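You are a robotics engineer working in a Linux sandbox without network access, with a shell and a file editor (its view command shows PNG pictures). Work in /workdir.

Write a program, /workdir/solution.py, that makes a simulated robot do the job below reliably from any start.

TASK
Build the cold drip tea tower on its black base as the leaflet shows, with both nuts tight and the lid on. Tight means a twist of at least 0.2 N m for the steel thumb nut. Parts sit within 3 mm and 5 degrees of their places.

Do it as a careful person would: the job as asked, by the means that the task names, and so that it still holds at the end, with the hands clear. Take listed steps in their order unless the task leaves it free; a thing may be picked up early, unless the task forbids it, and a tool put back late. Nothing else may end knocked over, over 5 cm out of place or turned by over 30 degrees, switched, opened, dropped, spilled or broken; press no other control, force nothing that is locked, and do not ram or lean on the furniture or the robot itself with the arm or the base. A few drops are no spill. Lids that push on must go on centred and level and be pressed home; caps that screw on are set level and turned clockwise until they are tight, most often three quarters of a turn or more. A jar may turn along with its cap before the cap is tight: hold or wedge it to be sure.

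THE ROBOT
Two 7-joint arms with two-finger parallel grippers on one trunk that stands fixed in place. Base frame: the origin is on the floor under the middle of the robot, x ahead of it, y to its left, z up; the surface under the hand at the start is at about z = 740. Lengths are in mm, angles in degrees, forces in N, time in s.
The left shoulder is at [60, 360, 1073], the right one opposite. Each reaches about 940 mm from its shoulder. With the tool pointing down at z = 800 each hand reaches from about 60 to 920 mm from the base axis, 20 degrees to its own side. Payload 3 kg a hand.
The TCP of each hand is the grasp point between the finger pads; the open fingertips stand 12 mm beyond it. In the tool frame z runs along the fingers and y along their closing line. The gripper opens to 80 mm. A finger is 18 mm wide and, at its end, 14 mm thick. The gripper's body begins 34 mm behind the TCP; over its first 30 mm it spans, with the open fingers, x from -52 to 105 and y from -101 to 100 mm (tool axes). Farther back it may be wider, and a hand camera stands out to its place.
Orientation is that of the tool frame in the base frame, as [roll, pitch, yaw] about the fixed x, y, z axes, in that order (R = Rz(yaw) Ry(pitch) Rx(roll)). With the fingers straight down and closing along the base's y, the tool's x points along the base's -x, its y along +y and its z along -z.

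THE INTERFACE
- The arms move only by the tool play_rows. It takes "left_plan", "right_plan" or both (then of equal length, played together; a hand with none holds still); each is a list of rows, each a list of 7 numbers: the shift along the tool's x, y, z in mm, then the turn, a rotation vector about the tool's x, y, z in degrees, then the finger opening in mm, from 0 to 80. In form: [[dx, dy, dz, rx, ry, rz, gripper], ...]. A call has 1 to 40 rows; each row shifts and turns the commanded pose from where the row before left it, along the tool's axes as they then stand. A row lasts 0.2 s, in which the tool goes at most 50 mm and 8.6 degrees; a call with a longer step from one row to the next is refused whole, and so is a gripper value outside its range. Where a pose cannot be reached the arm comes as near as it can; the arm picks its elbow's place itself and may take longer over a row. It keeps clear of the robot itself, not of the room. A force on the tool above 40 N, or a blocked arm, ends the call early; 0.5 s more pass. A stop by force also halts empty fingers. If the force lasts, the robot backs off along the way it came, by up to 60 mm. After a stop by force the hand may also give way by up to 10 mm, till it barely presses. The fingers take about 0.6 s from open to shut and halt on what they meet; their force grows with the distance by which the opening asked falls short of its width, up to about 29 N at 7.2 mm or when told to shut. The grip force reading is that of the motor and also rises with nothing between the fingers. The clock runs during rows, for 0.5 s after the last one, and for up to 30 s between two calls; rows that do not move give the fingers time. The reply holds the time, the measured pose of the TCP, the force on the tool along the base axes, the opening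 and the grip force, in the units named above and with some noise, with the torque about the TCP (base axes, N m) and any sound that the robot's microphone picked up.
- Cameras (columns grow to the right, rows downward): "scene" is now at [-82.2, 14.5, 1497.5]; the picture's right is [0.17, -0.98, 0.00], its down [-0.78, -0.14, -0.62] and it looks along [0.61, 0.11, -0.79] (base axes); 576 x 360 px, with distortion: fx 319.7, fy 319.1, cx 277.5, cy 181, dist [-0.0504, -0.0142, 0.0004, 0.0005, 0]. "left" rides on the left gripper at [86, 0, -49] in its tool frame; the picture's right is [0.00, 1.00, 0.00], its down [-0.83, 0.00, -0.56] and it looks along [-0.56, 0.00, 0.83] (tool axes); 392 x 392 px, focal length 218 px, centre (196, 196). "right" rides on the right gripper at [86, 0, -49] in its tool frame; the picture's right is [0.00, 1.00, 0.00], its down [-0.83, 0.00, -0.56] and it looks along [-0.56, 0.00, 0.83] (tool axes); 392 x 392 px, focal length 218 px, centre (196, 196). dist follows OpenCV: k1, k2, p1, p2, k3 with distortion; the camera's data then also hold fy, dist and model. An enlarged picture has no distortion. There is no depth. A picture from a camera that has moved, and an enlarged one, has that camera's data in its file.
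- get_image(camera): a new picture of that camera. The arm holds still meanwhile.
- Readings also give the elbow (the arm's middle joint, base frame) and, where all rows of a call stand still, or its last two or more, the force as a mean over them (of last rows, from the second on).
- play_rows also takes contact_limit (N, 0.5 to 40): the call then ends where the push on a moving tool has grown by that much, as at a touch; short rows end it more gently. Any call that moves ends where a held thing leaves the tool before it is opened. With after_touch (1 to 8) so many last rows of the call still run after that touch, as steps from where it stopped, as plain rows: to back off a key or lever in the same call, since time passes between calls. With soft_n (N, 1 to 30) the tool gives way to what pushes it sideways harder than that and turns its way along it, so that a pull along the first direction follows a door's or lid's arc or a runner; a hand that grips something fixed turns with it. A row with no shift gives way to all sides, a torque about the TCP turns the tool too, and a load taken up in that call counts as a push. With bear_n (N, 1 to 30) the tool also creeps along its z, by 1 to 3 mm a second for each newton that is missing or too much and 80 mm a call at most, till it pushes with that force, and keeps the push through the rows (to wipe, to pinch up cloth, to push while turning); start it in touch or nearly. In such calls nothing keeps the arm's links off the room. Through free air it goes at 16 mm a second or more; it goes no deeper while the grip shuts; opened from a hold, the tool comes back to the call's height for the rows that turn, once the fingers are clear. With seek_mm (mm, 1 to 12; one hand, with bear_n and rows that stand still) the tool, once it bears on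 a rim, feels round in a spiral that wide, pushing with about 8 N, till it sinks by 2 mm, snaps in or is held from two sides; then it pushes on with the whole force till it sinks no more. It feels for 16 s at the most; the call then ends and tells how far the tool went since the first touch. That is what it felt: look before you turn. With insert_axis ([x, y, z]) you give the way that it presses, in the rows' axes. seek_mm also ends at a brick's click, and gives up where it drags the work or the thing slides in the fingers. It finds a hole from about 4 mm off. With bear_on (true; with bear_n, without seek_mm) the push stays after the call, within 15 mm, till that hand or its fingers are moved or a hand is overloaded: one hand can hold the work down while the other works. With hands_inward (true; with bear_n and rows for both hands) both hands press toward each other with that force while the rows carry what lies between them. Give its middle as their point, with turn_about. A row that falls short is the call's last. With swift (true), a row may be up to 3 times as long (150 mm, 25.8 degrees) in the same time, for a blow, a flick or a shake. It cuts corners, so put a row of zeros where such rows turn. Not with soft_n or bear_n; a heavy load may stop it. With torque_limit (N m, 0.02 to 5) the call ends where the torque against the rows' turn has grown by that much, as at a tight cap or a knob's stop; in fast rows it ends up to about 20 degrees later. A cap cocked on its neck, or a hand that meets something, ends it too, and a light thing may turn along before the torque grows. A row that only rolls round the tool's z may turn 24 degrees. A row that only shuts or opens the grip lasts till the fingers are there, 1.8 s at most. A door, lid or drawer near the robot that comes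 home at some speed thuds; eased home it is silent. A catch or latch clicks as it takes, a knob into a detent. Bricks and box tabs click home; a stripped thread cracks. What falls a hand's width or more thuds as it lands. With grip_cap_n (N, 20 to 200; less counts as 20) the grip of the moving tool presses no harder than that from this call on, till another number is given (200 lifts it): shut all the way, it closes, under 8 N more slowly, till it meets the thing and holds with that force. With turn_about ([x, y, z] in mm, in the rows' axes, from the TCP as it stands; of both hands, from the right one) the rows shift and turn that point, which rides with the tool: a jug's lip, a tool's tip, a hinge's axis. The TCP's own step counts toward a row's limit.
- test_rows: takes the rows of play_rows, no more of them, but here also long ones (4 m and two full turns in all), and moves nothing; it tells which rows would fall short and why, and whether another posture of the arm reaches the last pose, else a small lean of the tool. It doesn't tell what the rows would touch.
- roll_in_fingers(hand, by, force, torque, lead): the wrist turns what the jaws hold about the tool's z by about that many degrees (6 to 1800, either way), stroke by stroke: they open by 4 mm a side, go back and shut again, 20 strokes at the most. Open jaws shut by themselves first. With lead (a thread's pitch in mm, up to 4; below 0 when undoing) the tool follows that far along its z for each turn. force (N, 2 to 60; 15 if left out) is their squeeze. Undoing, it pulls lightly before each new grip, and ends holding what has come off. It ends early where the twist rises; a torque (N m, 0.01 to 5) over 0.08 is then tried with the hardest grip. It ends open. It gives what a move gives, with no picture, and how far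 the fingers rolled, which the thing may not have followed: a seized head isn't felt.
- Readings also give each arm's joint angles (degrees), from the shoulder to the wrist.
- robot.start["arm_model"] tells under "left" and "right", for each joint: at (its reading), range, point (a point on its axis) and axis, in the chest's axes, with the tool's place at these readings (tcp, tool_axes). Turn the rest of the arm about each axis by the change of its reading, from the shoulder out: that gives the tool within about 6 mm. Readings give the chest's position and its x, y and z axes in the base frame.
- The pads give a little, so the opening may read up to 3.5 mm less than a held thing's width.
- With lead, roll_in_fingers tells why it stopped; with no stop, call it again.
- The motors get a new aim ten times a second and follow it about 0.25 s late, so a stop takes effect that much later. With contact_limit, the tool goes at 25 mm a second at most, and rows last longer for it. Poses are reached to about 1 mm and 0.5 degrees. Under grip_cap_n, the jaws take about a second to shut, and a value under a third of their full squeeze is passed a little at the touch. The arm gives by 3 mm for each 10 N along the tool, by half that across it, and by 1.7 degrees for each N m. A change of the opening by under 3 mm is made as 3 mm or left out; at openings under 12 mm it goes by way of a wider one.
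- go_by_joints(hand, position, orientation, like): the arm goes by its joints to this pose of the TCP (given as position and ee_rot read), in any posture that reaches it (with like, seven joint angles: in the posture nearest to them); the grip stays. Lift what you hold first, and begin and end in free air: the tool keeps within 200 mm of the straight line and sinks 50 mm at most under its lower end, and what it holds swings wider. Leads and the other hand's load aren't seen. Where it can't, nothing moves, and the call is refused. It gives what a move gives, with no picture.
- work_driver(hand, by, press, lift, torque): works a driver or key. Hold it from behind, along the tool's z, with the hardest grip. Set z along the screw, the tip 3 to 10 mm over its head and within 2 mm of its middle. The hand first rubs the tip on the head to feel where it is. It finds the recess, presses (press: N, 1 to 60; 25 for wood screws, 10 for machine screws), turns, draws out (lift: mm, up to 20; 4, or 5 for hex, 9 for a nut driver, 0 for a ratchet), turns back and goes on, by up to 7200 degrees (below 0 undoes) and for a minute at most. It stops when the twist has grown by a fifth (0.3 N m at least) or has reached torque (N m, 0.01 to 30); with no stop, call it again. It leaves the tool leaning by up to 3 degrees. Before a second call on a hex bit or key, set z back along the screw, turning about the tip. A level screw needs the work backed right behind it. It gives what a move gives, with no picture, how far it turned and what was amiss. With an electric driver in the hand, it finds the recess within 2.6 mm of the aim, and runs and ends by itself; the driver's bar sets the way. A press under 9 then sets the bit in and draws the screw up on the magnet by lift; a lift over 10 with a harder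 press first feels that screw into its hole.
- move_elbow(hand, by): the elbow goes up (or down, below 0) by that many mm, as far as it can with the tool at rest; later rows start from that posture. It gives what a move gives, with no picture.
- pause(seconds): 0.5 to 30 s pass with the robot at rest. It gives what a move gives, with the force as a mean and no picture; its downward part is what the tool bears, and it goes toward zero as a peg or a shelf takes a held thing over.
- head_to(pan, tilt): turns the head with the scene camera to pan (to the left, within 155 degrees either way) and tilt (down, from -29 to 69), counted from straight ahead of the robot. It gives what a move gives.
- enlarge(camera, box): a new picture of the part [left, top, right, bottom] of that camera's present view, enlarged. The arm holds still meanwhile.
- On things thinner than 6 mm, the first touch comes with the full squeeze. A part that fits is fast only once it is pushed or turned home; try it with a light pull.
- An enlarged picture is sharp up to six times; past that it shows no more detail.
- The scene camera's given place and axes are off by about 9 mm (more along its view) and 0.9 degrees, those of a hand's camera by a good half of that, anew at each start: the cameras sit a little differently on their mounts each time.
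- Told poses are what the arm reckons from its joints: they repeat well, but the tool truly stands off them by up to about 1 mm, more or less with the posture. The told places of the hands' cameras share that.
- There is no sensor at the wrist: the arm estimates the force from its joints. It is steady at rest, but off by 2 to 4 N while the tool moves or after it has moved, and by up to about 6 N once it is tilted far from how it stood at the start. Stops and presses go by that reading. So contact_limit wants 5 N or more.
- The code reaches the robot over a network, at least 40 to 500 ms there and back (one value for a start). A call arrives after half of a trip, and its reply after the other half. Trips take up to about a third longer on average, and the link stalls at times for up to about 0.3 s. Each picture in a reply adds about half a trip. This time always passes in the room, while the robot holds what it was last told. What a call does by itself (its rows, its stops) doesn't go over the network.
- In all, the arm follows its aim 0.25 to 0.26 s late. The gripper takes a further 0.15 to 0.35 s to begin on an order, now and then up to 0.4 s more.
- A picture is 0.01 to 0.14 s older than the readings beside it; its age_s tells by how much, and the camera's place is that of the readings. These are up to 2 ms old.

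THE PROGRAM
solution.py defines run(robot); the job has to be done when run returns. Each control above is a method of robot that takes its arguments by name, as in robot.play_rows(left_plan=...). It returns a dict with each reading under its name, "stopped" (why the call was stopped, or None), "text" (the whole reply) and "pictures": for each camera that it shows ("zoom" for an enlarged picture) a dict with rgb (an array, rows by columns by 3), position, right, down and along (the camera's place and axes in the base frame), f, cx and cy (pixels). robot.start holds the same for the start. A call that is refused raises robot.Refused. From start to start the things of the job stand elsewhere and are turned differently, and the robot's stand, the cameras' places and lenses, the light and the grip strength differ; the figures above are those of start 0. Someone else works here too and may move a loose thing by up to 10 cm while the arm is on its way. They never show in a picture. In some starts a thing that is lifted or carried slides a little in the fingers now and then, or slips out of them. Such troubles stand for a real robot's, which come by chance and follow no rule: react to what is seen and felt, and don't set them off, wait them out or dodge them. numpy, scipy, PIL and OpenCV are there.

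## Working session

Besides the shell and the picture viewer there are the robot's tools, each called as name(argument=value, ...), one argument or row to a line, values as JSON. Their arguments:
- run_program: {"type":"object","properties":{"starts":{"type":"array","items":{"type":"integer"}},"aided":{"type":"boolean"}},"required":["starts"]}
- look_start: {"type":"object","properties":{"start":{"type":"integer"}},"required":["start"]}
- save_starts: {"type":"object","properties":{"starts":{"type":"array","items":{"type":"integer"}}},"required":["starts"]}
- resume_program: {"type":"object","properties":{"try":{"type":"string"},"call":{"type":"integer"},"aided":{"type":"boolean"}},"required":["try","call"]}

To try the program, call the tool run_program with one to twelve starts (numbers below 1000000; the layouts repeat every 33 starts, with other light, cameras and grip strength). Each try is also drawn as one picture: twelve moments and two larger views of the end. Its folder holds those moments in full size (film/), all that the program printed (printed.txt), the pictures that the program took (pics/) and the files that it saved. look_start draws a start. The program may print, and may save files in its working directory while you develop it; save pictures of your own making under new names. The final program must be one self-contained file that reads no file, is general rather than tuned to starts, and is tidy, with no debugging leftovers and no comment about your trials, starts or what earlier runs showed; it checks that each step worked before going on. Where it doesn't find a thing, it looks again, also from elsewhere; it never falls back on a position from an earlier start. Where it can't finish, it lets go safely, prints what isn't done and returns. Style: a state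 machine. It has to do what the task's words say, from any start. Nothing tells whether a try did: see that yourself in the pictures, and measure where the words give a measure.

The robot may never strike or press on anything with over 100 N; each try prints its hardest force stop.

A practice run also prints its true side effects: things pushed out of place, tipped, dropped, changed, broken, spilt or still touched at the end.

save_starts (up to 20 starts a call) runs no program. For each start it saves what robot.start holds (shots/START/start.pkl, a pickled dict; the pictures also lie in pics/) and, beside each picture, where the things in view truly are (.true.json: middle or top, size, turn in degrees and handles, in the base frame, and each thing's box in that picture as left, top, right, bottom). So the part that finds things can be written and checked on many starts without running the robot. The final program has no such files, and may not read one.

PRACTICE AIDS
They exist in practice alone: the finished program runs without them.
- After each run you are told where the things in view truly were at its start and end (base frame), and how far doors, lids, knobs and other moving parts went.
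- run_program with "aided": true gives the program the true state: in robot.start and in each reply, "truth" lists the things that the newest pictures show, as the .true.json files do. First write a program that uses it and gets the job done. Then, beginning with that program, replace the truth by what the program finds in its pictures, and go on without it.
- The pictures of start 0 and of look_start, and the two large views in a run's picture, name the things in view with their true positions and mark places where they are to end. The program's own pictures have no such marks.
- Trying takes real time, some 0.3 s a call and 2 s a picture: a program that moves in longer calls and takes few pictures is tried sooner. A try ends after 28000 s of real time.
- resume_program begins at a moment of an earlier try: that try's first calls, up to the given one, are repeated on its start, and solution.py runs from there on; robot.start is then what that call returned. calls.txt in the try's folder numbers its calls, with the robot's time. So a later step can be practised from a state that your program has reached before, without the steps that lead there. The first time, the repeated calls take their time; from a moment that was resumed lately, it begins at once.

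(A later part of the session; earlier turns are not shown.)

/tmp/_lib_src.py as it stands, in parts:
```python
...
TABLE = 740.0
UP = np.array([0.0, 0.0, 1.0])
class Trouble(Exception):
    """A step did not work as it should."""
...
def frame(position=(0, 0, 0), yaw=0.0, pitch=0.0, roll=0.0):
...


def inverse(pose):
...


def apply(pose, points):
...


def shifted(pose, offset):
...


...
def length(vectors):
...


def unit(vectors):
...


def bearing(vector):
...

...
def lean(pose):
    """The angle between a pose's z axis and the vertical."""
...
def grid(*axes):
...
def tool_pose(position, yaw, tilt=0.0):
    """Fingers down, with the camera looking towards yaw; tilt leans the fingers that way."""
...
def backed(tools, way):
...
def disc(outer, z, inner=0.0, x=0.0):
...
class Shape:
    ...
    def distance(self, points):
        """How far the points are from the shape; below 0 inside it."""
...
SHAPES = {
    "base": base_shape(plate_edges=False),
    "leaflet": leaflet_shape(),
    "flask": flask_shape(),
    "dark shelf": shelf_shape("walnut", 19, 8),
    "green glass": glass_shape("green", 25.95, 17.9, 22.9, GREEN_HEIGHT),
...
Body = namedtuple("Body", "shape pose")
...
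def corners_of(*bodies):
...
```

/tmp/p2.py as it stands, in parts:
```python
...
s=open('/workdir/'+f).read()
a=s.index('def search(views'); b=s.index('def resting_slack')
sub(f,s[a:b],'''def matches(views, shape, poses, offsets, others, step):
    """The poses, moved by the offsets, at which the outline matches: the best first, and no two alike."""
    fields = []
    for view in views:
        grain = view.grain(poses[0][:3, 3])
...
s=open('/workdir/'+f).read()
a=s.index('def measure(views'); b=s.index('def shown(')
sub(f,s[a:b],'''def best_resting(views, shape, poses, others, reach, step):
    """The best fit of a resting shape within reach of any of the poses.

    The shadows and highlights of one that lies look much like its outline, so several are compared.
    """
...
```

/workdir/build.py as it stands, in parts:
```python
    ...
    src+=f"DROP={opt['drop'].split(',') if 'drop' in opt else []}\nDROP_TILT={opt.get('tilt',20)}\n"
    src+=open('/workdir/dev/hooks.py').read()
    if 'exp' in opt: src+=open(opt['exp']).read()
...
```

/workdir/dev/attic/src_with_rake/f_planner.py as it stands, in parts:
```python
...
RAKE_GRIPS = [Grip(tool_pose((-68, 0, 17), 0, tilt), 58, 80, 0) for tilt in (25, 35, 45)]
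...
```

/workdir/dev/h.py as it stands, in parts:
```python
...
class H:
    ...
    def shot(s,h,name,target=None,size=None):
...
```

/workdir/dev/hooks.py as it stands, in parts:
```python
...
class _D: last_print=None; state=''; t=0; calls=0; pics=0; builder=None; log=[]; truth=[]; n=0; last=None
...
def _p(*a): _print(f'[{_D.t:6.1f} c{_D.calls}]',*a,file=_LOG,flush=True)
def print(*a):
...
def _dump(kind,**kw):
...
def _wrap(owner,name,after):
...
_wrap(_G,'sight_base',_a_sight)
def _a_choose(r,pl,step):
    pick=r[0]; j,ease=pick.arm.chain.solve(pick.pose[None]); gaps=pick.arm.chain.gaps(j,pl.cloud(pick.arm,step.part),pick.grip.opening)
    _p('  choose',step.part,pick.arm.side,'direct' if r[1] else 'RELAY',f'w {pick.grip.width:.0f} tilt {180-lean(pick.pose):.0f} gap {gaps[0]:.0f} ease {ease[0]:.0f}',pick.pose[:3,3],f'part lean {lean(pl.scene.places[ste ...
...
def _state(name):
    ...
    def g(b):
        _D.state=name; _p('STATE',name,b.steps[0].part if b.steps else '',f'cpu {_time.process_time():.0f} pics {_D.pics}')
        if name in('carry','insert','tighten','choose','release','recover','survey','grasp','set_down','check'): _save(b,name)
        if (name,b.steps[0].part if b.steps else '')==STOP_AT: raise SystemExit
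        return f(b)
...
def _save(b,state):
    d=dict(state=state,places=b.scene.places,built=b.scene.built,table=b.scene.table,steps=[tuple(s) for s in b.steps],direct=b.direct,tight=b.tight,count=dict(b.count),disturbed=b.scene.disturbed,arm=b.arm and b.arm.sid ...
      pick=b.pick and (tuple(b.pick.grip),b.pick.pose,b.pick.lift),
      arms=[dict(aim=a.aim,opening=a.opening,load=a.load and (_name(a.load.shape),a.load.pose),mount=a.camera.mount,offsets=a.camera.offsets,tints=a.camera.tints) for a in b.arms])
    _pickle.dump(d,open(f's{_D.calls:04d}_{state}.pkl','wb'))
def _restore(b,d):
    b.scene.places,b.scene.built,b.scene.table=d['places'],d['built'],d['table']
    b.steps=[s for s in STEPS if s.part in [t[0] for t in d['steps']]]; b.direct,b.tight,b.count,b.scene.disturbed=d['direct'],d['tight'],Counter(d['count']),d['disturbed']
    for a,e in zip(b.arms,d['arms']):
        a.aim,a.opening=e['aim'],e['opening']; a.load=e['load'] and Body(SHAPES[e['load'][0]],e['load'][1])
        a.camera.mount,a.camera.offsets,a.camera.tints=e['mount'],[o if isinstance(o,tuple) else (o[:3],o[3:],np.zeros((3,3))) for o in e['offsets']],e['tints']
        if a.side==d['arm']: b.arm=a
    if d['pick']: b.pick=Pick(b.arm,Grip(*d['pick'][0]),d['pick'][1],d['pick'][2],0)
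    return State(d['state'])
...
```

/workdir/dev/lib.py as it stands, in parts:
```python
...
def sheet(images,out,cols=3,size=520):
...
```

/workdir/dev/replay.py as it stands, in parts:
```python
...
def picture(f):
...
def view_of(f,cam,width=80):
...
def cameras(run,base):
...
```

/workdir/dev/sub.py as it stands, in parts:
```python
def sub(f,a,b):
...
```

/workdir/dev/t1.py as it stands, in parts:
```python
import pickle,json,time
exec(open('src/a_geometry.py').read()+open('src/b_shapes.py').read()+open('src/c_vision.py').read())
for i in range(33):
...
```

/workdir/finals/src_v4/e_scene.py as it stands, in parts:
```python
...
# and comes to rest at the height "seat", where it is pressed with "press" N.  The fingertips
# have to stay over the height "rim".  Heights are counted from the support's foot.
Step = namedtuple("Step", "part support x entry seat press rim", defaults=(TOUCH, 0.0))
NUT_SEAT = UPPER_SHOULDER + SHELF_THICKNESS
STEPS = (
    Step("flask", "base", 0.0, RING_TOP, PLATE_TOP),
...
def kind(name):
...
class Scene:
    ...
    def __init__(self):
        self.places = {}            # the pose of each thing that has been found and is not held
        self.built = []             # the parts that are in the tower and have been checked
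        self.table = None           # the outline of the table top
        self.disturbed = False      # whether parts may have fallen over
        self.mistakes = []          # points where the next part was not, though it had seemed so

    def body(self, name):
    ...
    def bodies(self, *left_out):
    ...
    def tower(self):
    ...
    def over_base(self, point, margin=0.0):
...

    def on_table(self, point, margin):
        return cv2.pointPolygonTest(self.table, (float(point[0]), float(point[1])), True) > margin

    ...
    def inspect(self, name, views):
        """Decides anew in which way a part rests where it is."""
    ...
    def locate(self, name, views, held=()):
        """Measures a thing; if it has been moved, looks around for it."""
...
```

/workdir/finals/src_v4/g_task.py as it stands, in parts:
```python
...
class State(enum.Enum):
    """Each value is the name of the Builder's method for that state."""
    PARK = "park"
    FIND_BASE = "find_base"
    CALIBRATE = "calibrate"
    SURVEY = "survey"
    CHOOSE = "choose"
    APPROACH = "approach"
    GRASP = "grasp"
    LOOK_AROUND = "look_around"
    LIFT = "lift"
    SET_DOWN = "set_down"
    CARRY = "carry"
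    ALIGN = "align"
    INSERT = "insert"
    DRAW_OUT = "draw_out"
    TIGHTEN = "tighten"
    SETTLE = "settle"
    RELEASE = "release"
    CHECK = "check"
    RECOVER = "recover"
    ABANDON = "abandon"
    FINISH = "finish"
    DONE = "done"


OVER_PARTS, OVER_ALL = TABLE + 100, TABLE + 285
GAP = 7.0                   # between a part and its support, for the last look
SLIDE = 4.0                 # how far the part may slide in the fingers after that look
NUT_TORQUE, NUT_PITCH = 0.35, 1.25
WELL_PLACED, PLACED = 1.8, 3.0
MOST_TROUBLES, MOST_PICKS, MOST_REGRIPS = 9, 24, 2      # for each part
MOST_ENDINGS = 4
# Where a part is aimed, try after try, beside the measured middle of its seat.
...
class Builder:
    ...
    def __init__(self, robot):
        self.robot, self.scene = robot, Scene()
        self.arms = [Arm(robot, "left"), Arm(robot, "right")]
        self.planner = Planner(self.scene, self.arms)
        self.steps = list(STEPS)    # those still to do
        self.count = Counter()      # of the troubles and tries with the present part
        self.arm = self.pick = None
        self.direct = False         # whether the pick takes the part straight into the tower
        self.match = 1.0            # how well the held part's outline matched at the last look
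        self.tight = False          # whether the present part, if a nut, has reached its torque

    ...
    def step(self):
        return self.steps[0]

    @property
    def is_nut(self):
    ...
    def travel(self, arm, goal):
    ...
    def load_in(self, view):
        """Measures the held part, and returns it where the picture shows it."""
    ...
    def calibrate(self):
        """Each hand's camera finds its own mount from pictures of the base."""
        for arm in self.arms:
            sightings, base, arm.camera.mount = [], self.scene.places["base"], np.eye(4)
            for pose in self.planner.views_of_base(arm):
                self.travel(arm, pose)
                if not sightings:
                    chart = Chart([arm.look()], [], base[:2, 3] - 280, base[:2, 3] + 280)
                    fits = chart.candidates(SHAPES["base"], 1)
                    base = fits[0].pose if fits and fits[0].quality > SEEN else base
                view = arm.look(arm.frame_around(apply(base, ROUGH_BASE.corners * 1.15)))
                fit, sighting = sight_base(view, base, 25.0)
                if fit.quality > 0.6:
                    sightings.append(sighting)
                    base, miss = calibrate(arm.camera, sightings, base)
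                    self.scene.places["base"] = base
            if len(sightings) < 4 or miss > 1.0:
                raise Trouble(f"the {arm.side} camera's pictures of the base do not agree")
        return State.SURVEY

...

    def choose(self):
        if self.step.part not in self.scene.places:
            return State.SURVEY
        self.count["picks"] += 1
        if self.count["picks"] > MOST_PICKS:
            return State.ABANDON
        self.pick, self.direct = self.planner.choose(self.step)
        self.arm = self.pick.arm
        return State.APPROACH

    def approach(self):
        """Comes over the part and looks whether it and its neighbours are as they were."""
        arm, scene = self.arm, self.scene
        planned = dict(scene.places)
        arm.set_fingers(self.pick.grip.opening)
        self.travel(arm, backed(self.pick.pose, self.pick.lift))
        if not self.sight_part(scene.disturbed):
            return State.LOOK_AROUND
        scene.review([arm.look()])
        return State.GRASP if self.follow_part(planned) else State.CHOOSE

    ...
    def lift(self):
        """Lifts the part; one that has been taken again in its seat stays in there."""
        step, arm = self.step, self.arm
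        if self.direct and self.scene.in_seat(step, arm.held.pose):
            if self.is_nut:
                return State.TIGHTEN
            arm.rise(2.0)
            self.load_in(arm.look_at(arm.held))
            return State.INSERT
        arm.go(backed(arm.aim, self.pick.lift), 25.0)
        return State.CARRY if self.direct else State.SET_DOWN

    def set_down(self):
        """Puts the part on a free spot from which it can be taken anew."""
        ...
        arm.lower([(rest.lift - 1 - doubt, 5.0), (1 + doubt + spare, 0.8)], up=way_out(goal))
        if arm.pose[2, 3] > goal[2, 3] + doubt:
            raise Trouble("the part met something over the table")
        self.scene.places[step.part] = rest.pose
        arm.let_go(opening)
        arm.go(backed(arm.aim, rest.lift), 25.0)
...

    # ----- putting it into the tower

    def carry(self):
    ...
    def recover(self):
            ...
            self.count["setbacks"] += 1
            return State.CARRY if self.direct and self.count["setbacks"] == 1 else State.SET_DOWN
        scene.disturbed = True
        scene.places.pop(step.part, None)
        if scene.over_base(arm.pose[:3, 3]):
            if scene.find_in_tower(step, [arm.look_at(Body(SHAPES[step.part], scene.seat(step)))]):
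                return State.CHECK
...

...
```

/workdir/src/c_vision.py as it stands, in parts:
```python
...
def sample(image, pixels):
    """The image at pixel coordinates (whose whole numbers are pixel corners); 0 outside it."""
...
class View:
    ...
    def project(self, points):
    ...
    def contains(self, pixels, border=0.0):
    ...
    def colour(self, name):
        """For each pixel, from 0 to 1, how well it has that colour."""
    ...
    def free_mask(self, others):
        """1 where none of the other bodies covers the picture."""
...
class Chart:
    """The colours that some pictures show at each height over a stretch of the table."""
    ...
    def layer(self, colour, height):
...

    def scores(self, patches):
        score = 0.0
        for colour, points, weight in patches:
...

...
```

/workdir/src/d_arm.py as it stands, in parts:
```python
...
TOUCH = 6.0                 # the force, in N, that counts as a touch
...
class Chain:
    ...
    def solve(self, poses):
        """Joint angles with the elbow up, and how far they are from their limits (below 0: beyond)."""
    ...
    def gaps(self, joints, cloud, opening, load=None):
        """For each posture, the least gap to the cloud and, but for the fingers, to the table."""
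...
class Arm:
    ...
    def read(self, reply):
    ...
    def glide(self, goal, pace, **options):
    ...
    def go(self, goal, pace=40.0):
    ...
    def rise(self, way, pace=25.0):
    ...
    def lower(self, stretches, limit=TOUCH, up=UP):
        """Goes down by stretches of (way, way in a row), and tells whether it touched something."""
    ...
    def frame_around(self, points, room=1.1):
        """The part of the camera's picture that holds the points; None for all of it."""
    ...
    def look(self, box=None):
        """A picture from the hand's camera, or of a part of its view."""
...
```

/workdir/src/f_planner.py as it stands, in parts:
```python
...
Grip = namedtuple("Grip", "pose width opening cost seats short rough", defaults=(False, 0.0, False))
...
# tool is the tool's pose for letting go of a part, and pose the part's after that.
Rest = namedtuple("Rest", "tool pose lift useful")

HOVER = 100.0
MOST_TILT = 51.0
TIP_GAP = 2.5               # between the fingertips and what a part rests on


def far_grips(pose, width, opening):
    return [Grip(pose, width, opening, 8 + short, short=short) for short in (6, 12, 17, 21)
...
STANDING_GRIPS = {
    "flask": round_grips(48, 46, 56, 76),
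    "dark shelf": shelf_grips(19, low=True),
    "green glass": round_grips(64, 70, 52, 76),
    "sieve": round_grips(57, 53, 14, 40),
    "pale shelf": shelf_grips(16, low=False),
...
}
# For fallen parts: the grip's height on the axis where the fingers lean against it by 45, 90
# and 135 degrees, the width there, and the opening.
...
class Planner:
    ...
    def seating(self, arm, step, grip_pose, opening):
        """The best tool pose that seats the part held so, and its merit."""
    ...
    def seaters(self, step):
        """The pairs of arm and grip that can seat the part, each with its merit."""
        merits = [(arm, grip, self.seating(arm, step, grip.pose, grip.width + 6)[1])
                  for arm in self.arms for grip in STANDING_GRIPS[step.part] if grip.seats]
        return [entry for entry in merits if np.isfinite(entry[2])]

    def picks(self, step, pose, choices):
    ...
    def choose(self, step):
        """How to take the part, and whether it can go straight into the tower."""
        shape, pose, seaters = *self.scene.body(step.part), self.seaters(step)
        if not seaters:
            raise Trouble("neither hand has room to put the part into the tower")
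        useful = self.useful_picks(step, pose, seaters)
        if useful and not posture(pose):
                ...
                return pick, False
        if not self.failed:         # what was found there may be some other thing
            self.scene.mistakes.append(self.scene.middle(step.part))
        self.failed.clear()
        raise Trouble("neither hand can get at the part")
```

View /workdir/v/a.png

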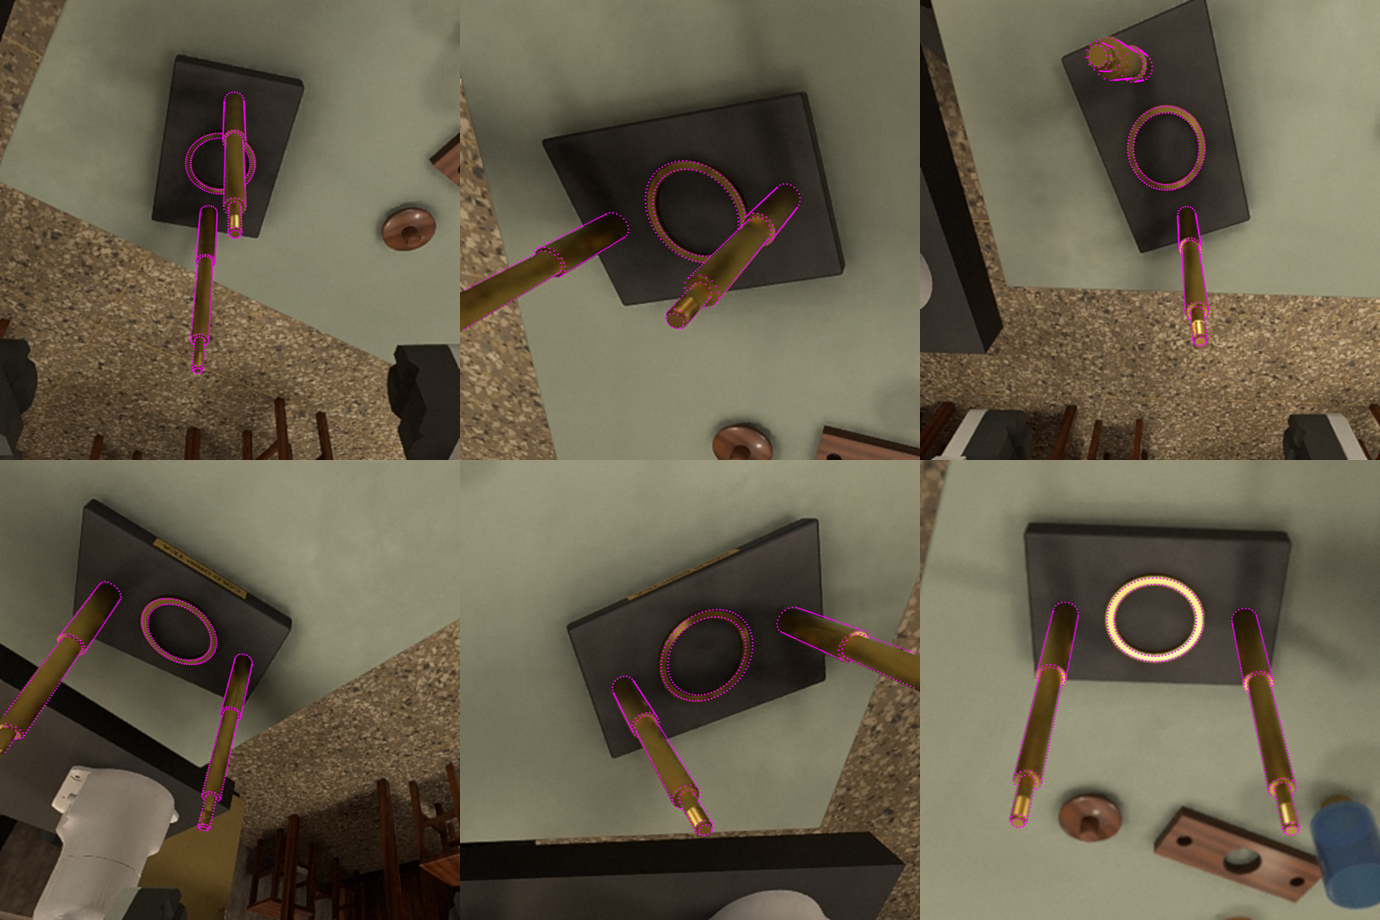

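```bash
cd /workdir && export OMP_NUM_THREADS=1 && python3 - <<'EOF'
exec(open('/workdir/dev/sub.py').read())
sub('src/g_task.py','if len(sightings) < 4 or miss > 1.0:','if len(sightings) < 4 or miss > 1.0 + 0.2 * self.count["troubles"]:')
EOF
cat > dev/t81.py <<'EOF'
"free table around a far part"
exec(open('/workdir/dev/replay.py').read())
out=[]
for run,name,xy,lo,hi in (('042_start154','green glass',(968,-3),256,331),('039_start138','flask',(957,-44),70,160)):
    n=int(run.split('start')[1]); T=shot(n)[1]; cams,base=cameras(run,T['base']); T[name]=frame((*xy,TABLE))
    V=[]
    for f in sorted(glob.glob(f'/workdir/runs/{run}/pics/*.json')):
        if lo<=int(os.path.basename(f).split('_')[0])<=hi:
            p=picture(f)['position']; side='left' if p[1]>0 else 'right'; v=view_of(f,cams[side])
            if v.contains(v.project(T[name][:3,3]),-60) and p[0]>520: V.append(v); print(f[-14:],v.eye.round())
    B=[Body(SHAPES[k],p) for k,p in T.items()]
    P=np.array(xy); xs,ys=np.arange(-160,160,1.0)+P[0],np.arange(-160,160,1.0)+P[1]; pts=grid(xs,ys,[TABLE]).reshape(len(xs),len(ys),3)[::-1,::-1]
    free=np.zeros(pts.shape[:2]); seen=free.copy(); ims=[]
    for v in V:
        m=v.free_mask(B); px=v.project(pts); s=sample(m,px); free=np.maximum(free,sample(v.colour('table'),px)*s); seen=np.maximum(seen,s); ims.append(sample(v.rgb,px))
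    ims=sorted(ims,key=lambda i:-(i.sum(2)>0).mean())[:3]
    out+=ims+[np.uint8(np.dstack([255*(1-seen),255*free,255*free]))]
sheet(out,'/workdir/v/a.png',4,360)
EOF
python3 dev/t81.py
```

```text
/256_zoom.json [824. 107. 894.]
/257_left.json [824. 107. 894.]
/261_zoom.json [822. 107. 829.]
/263_left.json [822. 107. 894.]
/297_zoom.json [ 608. -148. 1181.]
/307_zoom.json [ 613.  149. 1182.]
095_right.json [900.  15. 983.]
101_right.json [901.  15. 983.]
/132_zoom.json [ 610. -153. 1188.]
/134_zoom.json [ 610. -153. 1188.]
/146_zoom.json [ 607.  146. 1189.]
```

View /workdir/v/a.png

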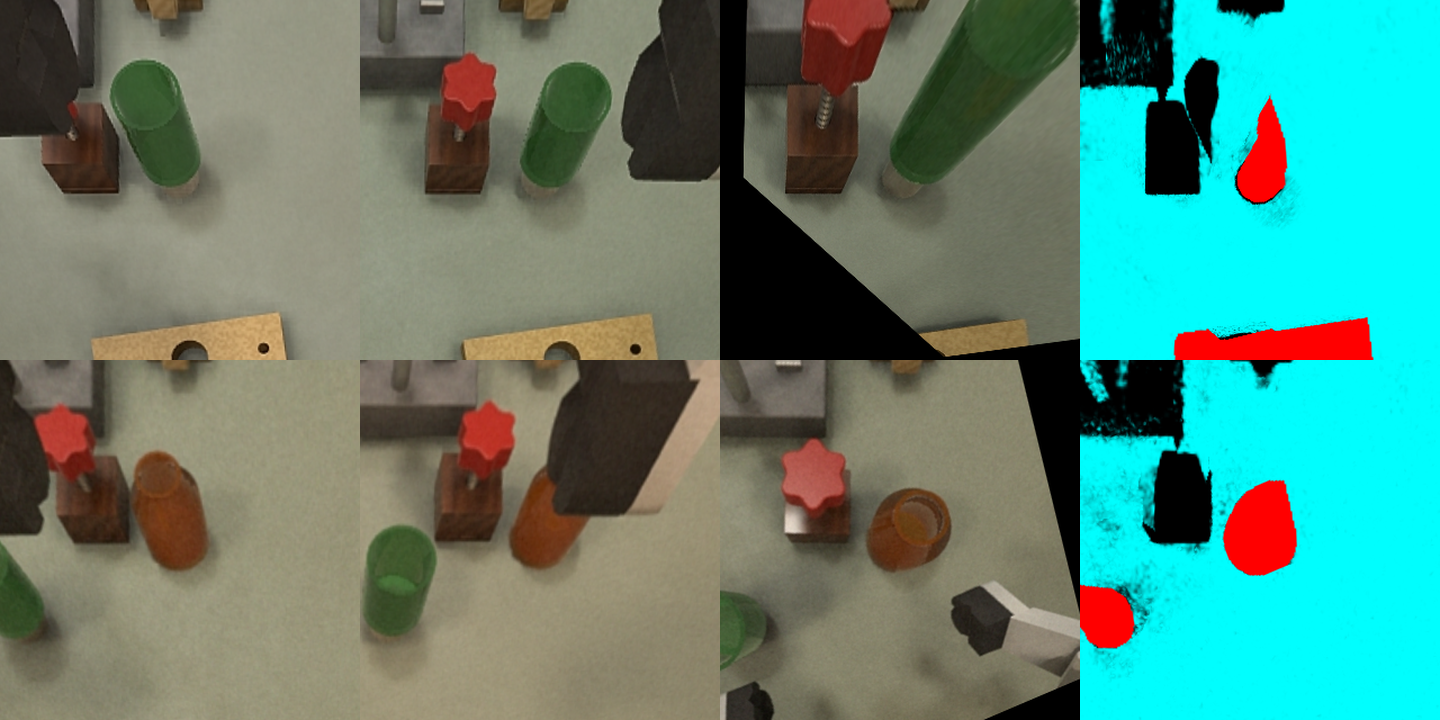

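```bash
cd /workdir && export OMP_NUM_THREADS=1 && python3 - <<'EOF'
exec(open('/workdir/dev/sub.py').read())
# ---- vision
sub('src/c_vision.py','''    def scores(self, patches):
''','''    def borders(self):
        """The points of the table that border on something other than the table or a known thing."""
        points = np.dstack([self.cells, np.full(self.cells.shape[:2], TABLE)])
        seen = sum(sample(mask, view.project(points)) for view, mask in zip(self.views, self.masks))
        taken = cv2.erode(np.uint8((seen > 0.5) & (self.layer("table", 0) < 0.2)), np.ones((3, 3)))
        return points[taken > cv2.erode(taken, np.ones((3, 3)))]

    def scores(self, patches):
''')
# ---- scene
sub('src/e_scene.py','''# have to stay over the height "rim".  Heights are counted from the support's foot.
Step = namedtuple("Step", "part support x entry seat press rim", defaults=(TOUCH, 0.0))
''','''# have to stay over the height "rim".  Heights are counted from the support's foot.
# A shelf may be borrowed before its turn, to rake in a part that is out of reach; "rakes" names that.
Step = namedtuple("Step", "part support x entry seat press rim rakes", defaults=(TOUCH, 0.0, None))
''')
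sub('src/e_scene.py','''        self.disturbed = False      # whether''','''        self.clutter = None         # a cloud for the strange things around a part that is out of reach
        self.disturbed = False      # whether''')
sub('src/e_scene.py','''    def on_table(self, point, margin):
''','''    def find_clutter(self, views, around):
        points = Chart(views, self.bodies(), around[:2] - 220, around[:2] + 220, cell=3.0).borders()[::2]
        self.clutter = np.vstack([np.column_stack([points + z * UP, np.full(len(points), 6.0)])
                                  for z in (8, 35, 60, 85)])

    def on_table(self, point, margin):
''')
# ---- planner
sub('src/f_planner.py','''Rest = namedtuple("Rest", "tool pose lift useful")
''','''Rest = namedtuple("Rest", "tool pose lift useful")
# start is the tool's pose beside a far part, and way how far it then sweeps in the direction push.
Stroke = namedtuple("Stroke", "start push way merit")
''')
sub('src/f_planner.py','''TIP_GAP = 2.5               # between the fingertips and what a part rests on
''','''TIP_GAP = 2.5               # between the fingertips and what a part rests on
EASY_REACH = 860.0          # from a shoulder, as seen from above
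RAKE_GAP = 10.0             # between a raking shelf and the part, before and after a stroke
''')
sub('src/f_planner.py','''# For fallen parts: the grip's''','''RAKE_GRIPS = [Grip(tool_pose((68, 0, 17), 0, tilt), 58, 80, 0) for tilt in (-22, -33, -44)]
# For fallen parts: the grip's''')
sub('src/f_planner.py','''        """The pairs of arm and grip that can seat the part, each with its merit."""
        merits = [(arm, grip, self.seating(arm, step, grip.pose, grip.width + 6)[1])
                  for arm in self.arms for grip in STANDING_GRIPS[step.part] if grip.seats]
        return [entry for entry in merits if np.isfinite(entry[2])]
''','''        """The pairs of arm and grip that can seat the part, or rake with it, each with its merit."""
        if step.rakes:
            merits = [(arm, grip, self.stroke(arm, step, inverse(grip.pose)).merit)
                      for arm in self.arms for grip in RAKE_GRIPS]
        else:
            merits = [(arm, grip, self.seating(arm, step, grip.pose, grip.width + 6)[1])
                      for arm in self.arms for grip in STANDING_GRIPS[step.part] if grip.seats]
        return [entry for entry in merits if np.isfinite(entry[2])]

    def excess(self, points):
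        """How far the points are beyond the easy reach of both hands."""
        reaches = [length((points - arm.chain.shoulder)[..., :2]) for arm in self.arms]
        return np.maximum(0, np.minimum(*reaches) - EASY_REACH)

    def stroke(self, arm, step, held):
        """The sweep by which the side of a shelf, held so, best pushes the far part towards the robot."""
        part, middle = self.scene.body(step.rakes), self.scene.middle(step.rakes)
        cloud = np.vstack([self.cloud(arm, step.part, step.rakes), self.scene.clutter])
        near, load = cloud[length(cloud[:, :3] - middle) < 250], Body(SHAPES[step.part], held)
        ways, best = np.arange(0, 150, 10), Stroke(None, None, 0, -np.inf)
        for side, turn, overhang in itertools.product((1, -1), range(-14, 78, 7), (28, 14)):
            shelf = frame((*middle[:2], TABLE + 4), bearing(arm.chain.shoulder - middle) + side * turn)
            push = -side * shelf[:3, 1]
            aside = ((middle - corners_of(part)) @ push).max() + 29 + RAKE_GAP
            start = shelf @ frame((82 - overhang, side * aside, 0)) @ inverse(held)
            shifts = np.maximum(0, ways - RAKE_GAP)[:, None] * push
            gains = self.excess(middle) - self.excess(middle + shifts)
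            merits = np.where(gains > 8, gains - ways / 6 + overhang / 4, -np.inf)
            if merits.max() <= best.merit:
                continue
            joints, ease = arm.chain.solve(shifted(start, ways[:, None] * push))
            local = apply(inverse(part.pose), near[:, :3] - shifts[:, None])
            room = (part.shape.distance(local) - near[:, 3]).min(1, initial=60)
            for index, way in enumerate(ways):
                if ease[index] < 1 or room[index] < min(room[0] - 1, 3) or (
                        arm.chain.gaps(joints[index, None], cloud, 58, load)[0] < 3):
                    break
                best = Stroke(start, push, way, merits[index]) if merits[index] > best.merit else best
        return best
''')
sub('src/f_planner.py','''        """How to take the part, and whether it can go straight into the tower."""
        shape, pose, seaters = *self.scene.body(step.part), self.seaters(step)
        if not seaters:
            raise Trouble("neither hand has room to put the part into the tower")
''','''        """How to take the part, if it can be taken, and whether it can go straight to its use."""
        shape, pose, seaters = *self.scene.body(step.part), self.seaters(step)
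        if not seaters:
            raise Trouble("neither hand has room to bring the part where it is needed")
''')
sub('src/f_planner.py','''        if not self.failed:         # what was found there may be some other thing
            self.scene.mistakes.append(self.scene.middle(step.part))
        self.failed.clear()
        raise Trouble("neither hand can get at the part")
''','''        return None, False
''')
# ---- task
sub('src/g_task.py','''    SET_DOWN = "set_down"
''','''    SET_DOWN = "set_down"
    SCOUT = "scout"
    RAKE = "rake"
''')
sub('src/g_task.py','''MOST_TROUBLES, MOST_PICKS, MOST_REGRIPS = 9, 24, 2      # for each part
''','''MOST_TROUBLES, MOST_PICKS, MOST_REGRIPS, MOST_STROKES = 9, 24, 2, 8     # for each part
''')
sub('src/g_task.py','''OVER_PARTS, OVER_ALL = TABLE + 100, TABLE + 285
''','''OVER_PARTS, OVER_ALL = TABLE + 100, TABLE + 285
RAKE_HOVER = 160.0
''')
sub('src/g_task.py','''        self.count = Counter()      # of''','''        self.errand = None          # the step of a shelf that is borrowed for raking
        self.count = Counter()      # of''')
sub('src/g_task.py','''        self.direct = False         # whether the pick takes the part straight into the tower
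''','''        self.direct = False         # whether the pick takes the part straight to its use
''')
sub('src/g_task.py','''        return self.steps[0]

''','''        return self.errand or self.steps[0]

    @property
    def onward(self):
        """The state in which the held part goes on."""
        if not self.direct:
            return State.SET_DOWN
        return State.RAKE if self.errand else State.CARRY

''')
sub('src/g_task.py','''    def choose(self):
        if self.step.part not in self.scene.places:
            return State.SURVEY
        self.count["picks"] += 1
        if self.count["picks"] > MOST_PICKS:
            return State.ABANDON
        self.pick, self.direct = self.planner.choose(self.step)
        self.arm = self.pick.arm
        return State.APPROACH
''','''    def choose(self):
        scene, planner = self.scene, self.planner
        if self.errand and self.errand.rakes not in scene.places:
            self.errand = None
        if self.step.part not in scene.places:
            return State.SURVEY
        self.count["picks"] += 1
        if self.count["picks"] > MOST_PICKS:
            return State.ABANDON
        pick, direct = planner.choose(self.step)
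        if pick:
            self.arm, self.pick, self.direct = pick.arm, pick, direct
            return State.APPROACH
        if planner.excess(scene.middle(self.step.part)) > 10 and self.spare_shelves() and not self.errand:
            return State.SCOUT
        if not planner.failed:      # what was found there may be some other thing
            scene.mistakes.append(scene.middle(self.step.part))
        planner.failed.clear()
        raise Trouble("neither hand can get at the part")
''')
sub('src/g_task.py','''        return State.CARRY if self.direct else State.SET_DOWN

''','''        return self.onward

''')
sub('src/g_task.py','''    # ----- putting it into the tower
''','''    # ----- raking in a part that is out of reach

    def spare_shelves(self):
        return [step for step in self.steps[1:]
                if kind(step.part) == "shelf" and step.part in self.scene.places]

    def scout(self):
        """Looks at the far part and at what stands around it, and borrows a shelf to rake it in."""
        name, scene, views = self.step.part, self.scene, []
        spot = scene.middle(name) * [1, 1, 0]
        for arm in self.arms:
            outwards = unit(spot - arm.chain.shoulder * [1, 1, 0])
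            self.travel(arm, tool_pose(arm.chain.shoulder + 820 * outwards, bearing(-outwards), -40))
            views.append(arm.look(arm.frame_around(disc(190, TABLE, 185) + spot)))
        if not scene.inspect(name, views):
            scene.mistakes.append(scene.middle(name))
            raise Trouble("the far thing is not the part")
        scene.find_clutter(views, spot)
        for shelf in self.spare_shelves():
            if self.planner.choose(shelf._replace(rakes=name))[0]:
                self.errand = shelf._replace(rakes=name)
                return State.CHOOSE
        raise Trouble("the part is out of reach")

    def sight_far_part(self, tool, push):
        """Holds the shelf high and aside, measures it and the far part, and tells whether that is there."""
        name, arm = self.step.rakes, self.arm
        self.travel(arm, shifted(backed(tool, RAKE_HOVER), -50 * push))
        view = arm.look()
        if not self.scene.locate(name, [view], [self.load_in(view)]):
            del self.scene.places[name]
            self.scene.disturbed = True
        return name in self.scene.places

    def rake(self):
        """Makes one stroke with the shelf, or has it put down if there is no more to gain."""
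        step, arm, scene = self.step, self.arm, self.scene
        self.count["strokes"] += 1
        stroke = self.planner.stroke(arm, step, arm.load.pose)
        if self.count["strokes"] <= MOST_STROKES and stroke.way and self.sight_far_part(*stroke[:2]):
            start, push, way, _ = self.planner.stroke(arm, step, arm.load.pose)
            if way:
                self.travel(arm, backed(start, RAKE_HOVER))
                if arm.lower([(RAKE_HOVER - 15, 5.0), (15, 1.5)]):
                    raise Trouble("the shelf met something beside the part")
                arm.glide(shifted(start, way * push), 3.0, contact_limit=TOUCH)
                moved = max(0.0, (arm.pose - start)[:3, 3] @ push - RAKE_GAP)
                scene.places[step.rakes] = shifted(scene.places[step.rakes], moved * push)
                arm.go(shifted(start, max(0.0, moved - RAKE_GAP) * push), 4.0)
                arm.rise(RAKE_HOVER)
                if self.sight_far_part(shifted(start, moved * push), push):
                    return State.RAKE
        self.errand, self.direct = step._replace(rakes=None), False
        return State.SET_DOWN

    # ----- putting it into the tower
''')
sub('src/g_task.py','''            return State.CARRY if self.direct and self.count["setbacks"] == 1 else State.SET_DOWN
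''','''            return self.onward if self.count["setbacks"] == 1 else State.SET_DOWN
''')
sub('src/g_task.py','''        if scene.over_base(arm.pose[:3, 3]):
''','''        if scene.over_base(arm.pose[:3, 3]) and not self.errand:
''')
# ---- hooks
sub('dev/hooks.py','''def _a_choose(r,pl,step):
''','''def _a_stroke(r,pl,arm,step,held):
    _p('  stroke',arm.side,f'excess {pl.excess(pl.scene.middle(step.rakes)):.0f}',r.way and f'way {r.way} push {bearing(r.push):.0f} merit {r.merit:.0f} start {r.start[:3,3]} tilt {180-lean(r.start):.0f}')
_wrap(Planner,'stroke',_a_stroke)
def _a_clutter(r,s,views,around):
    _D.n+=1; _dump('clutter',views=views,clutter=s.clutter)
_wrap(Scene,'find_clutter',_a_clutter)
def _a_choose(r,pl,step):
    if not r[0]: return
''')
sub('dev/hooks.py',"'set_down','check'): _save","'set_down','check','scout','rake'): _save")
sub('dev/hooks.py',"d=dict(state=state,","d=dict(state=state,errand=b.errand and tuple(b.errand),clutter=b.scene.clutter,")
sub('dev/hooks.py',"    for a,e in zip(b.arms,d['arms']):","    b.errand=d.get('errand') and Step(*d['errand']); b.scene.clutter=d.get('clutter')\n    for a,e in zip(b.arms,d['arms']):")
EOF
awk 'length>110' src/*.py; python3 build.py resume=runs/039_start138/s0083_choose.pkl "stop=choose:dark+shelf"
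```

```text
2644 lines
```

resume_program(
  try="039_start138",
  call=83,
)

```text
start 138: the program ran to its end; ended at 1133 s after 492 calls; force stops 0; side effects: none; picture: runs/045_start138/film.png
truly, at the start (base frame, mm): tea tower base middle [447.0, 106.0, 852.0], turned -166.0 degrees; amber tea flask middle [877.0, 0.0, 773.0], turned -9.0 degrees; green leaf glass middle [883.0, 90.0, 778.0], turned -5.0 degrees; blue water glass middle [282.0, -21.0, 786.0], turned 29.0 degrees; dark lower shelf middle [630.0, 89.0, 747.0], turned -79.0 degrees; pale upper shelf middle [726.0, 31.0, 747.0], turned 86.0 degrees; leaf sieve middle [447.0, -109.0, 769.0], turned 80.0 degrees; wooden tower lid middle [421.0, -23.0, 756.0], turned -179.0 degrees; steel thumb nut middle [622.0, -35.0, 748.0], turned -110.0 degrees; steel thumb nut middle [494.0, -19.0, 748.0], turned -77.0 degrees; tea tower leaflet middle [563.0, 323.0, 873.0], turned 6.0 degrees
truly, at the end (base frame, mm): tea tower base middle [447.0, 106.0, 852.0], turned -166.0 degrees; amber tea flask middle [958.0, -44.0, 773.0], turned -10.0 degrees; green leaf glass middle [883.0, 90.0, 778.0], turned -5.0 degrees; blue water glass middle [282.0, -21.0, 786.0], turned 29.0 degrees; dark lower shelf middle [630.0, 89.0, 747.0], turned -79.0 degrees; pale upper shelf middle [726.0, 31.0, 747.0], turned 86.0 degrees; leaf sieve middle [447.0, -109.0, 769.0], turned 80.0 degrees; wooden tower lid middle [421.0, -23.0, 756.0], turned -179.0 degrees; steel thumb nut middle [622.0, -35.0, 748.0], turned -110.0 degrees; steel thumb nut middle [494.0, -19.0, 748.0], turned -77.0 degrees
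scout, flask: neither hand has room to bring the part where it is needed
Not done; these are not in the tower: flask, dark shelf, green glass, sieve, pale shelf, first nut, second nut, blue glass, lid.
calls 492 pics 164 t 1133 cpu 295
```

```bash
cd /workdir && ls && wc -l src/*.py && ls runs | tail -8 && ls runs/045_start138 | head -50
```

```text
build.py
dev
finals
pics
runs
shots
solution.py
src
src_v1
start0
truth_all.txt
v
   125 src/a_geometry.py
   355 src/b_shapes.py
   503 src/c_vision.py
   341 src/d_arm.py
   233 src/e_scene.py
   333 src/f_planner.py
   559 src/g_task.py
  2449 total
042_start159
042_start160
042_start161
042_start162
042_start163
043_start98
044_start157
045_start138
calls.txt
d002_clutter.pkl
d005_survey.pkl
d007_clutter.pkl
d011_survey.pkl
d013_clutter.pkl
d016_survey.pkl
d018_clutter.pkl
d021_survey.pkl
d023_clutter.pkl
d026_survey.pkl
d028_clutter.pkl
d032_survey.pkl
d034_clutter.pkl
d038_survey.pkl
d040_clutter.pkl
d043_survey.pkl
d045_clutter.pkl
d049_survey.pkl
d051_clutter.pkl
film
film.png
log.txt
o001_inspect_flask.jpg
o003_confirm_base.jpg
o004_find_flask.jpg
o006_inspect_flask.jpg
o008_confirm_base.jpg
o009_confirm_green_glass.jpg
o010_find_flask.jpg
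o012_inspect_flask.jpg
o014_confirm_base.jpg
o015_find_flask.jpg
o017_inspect_flask.jpg
o019_confirm_base.jpg
o020_find_flask.jpg
o022_inspect_flask.jpg
o024_confirm_base.jpg
o025_find_flask.jpg
o027_inspect_flask.jpg
o029_confirm_base.jpg
o030_confirm_green_glass.jpg
o031_find_flask.jpg
o033_inspect_flask.jpg
o035_confirm_base.jpg
o036_confirm_green_glass.jpg
o037_find_flask.jpg
o039_inspect_flask.jpg
o041_confirm_base.jpg
o042_find_flask.jpg
```

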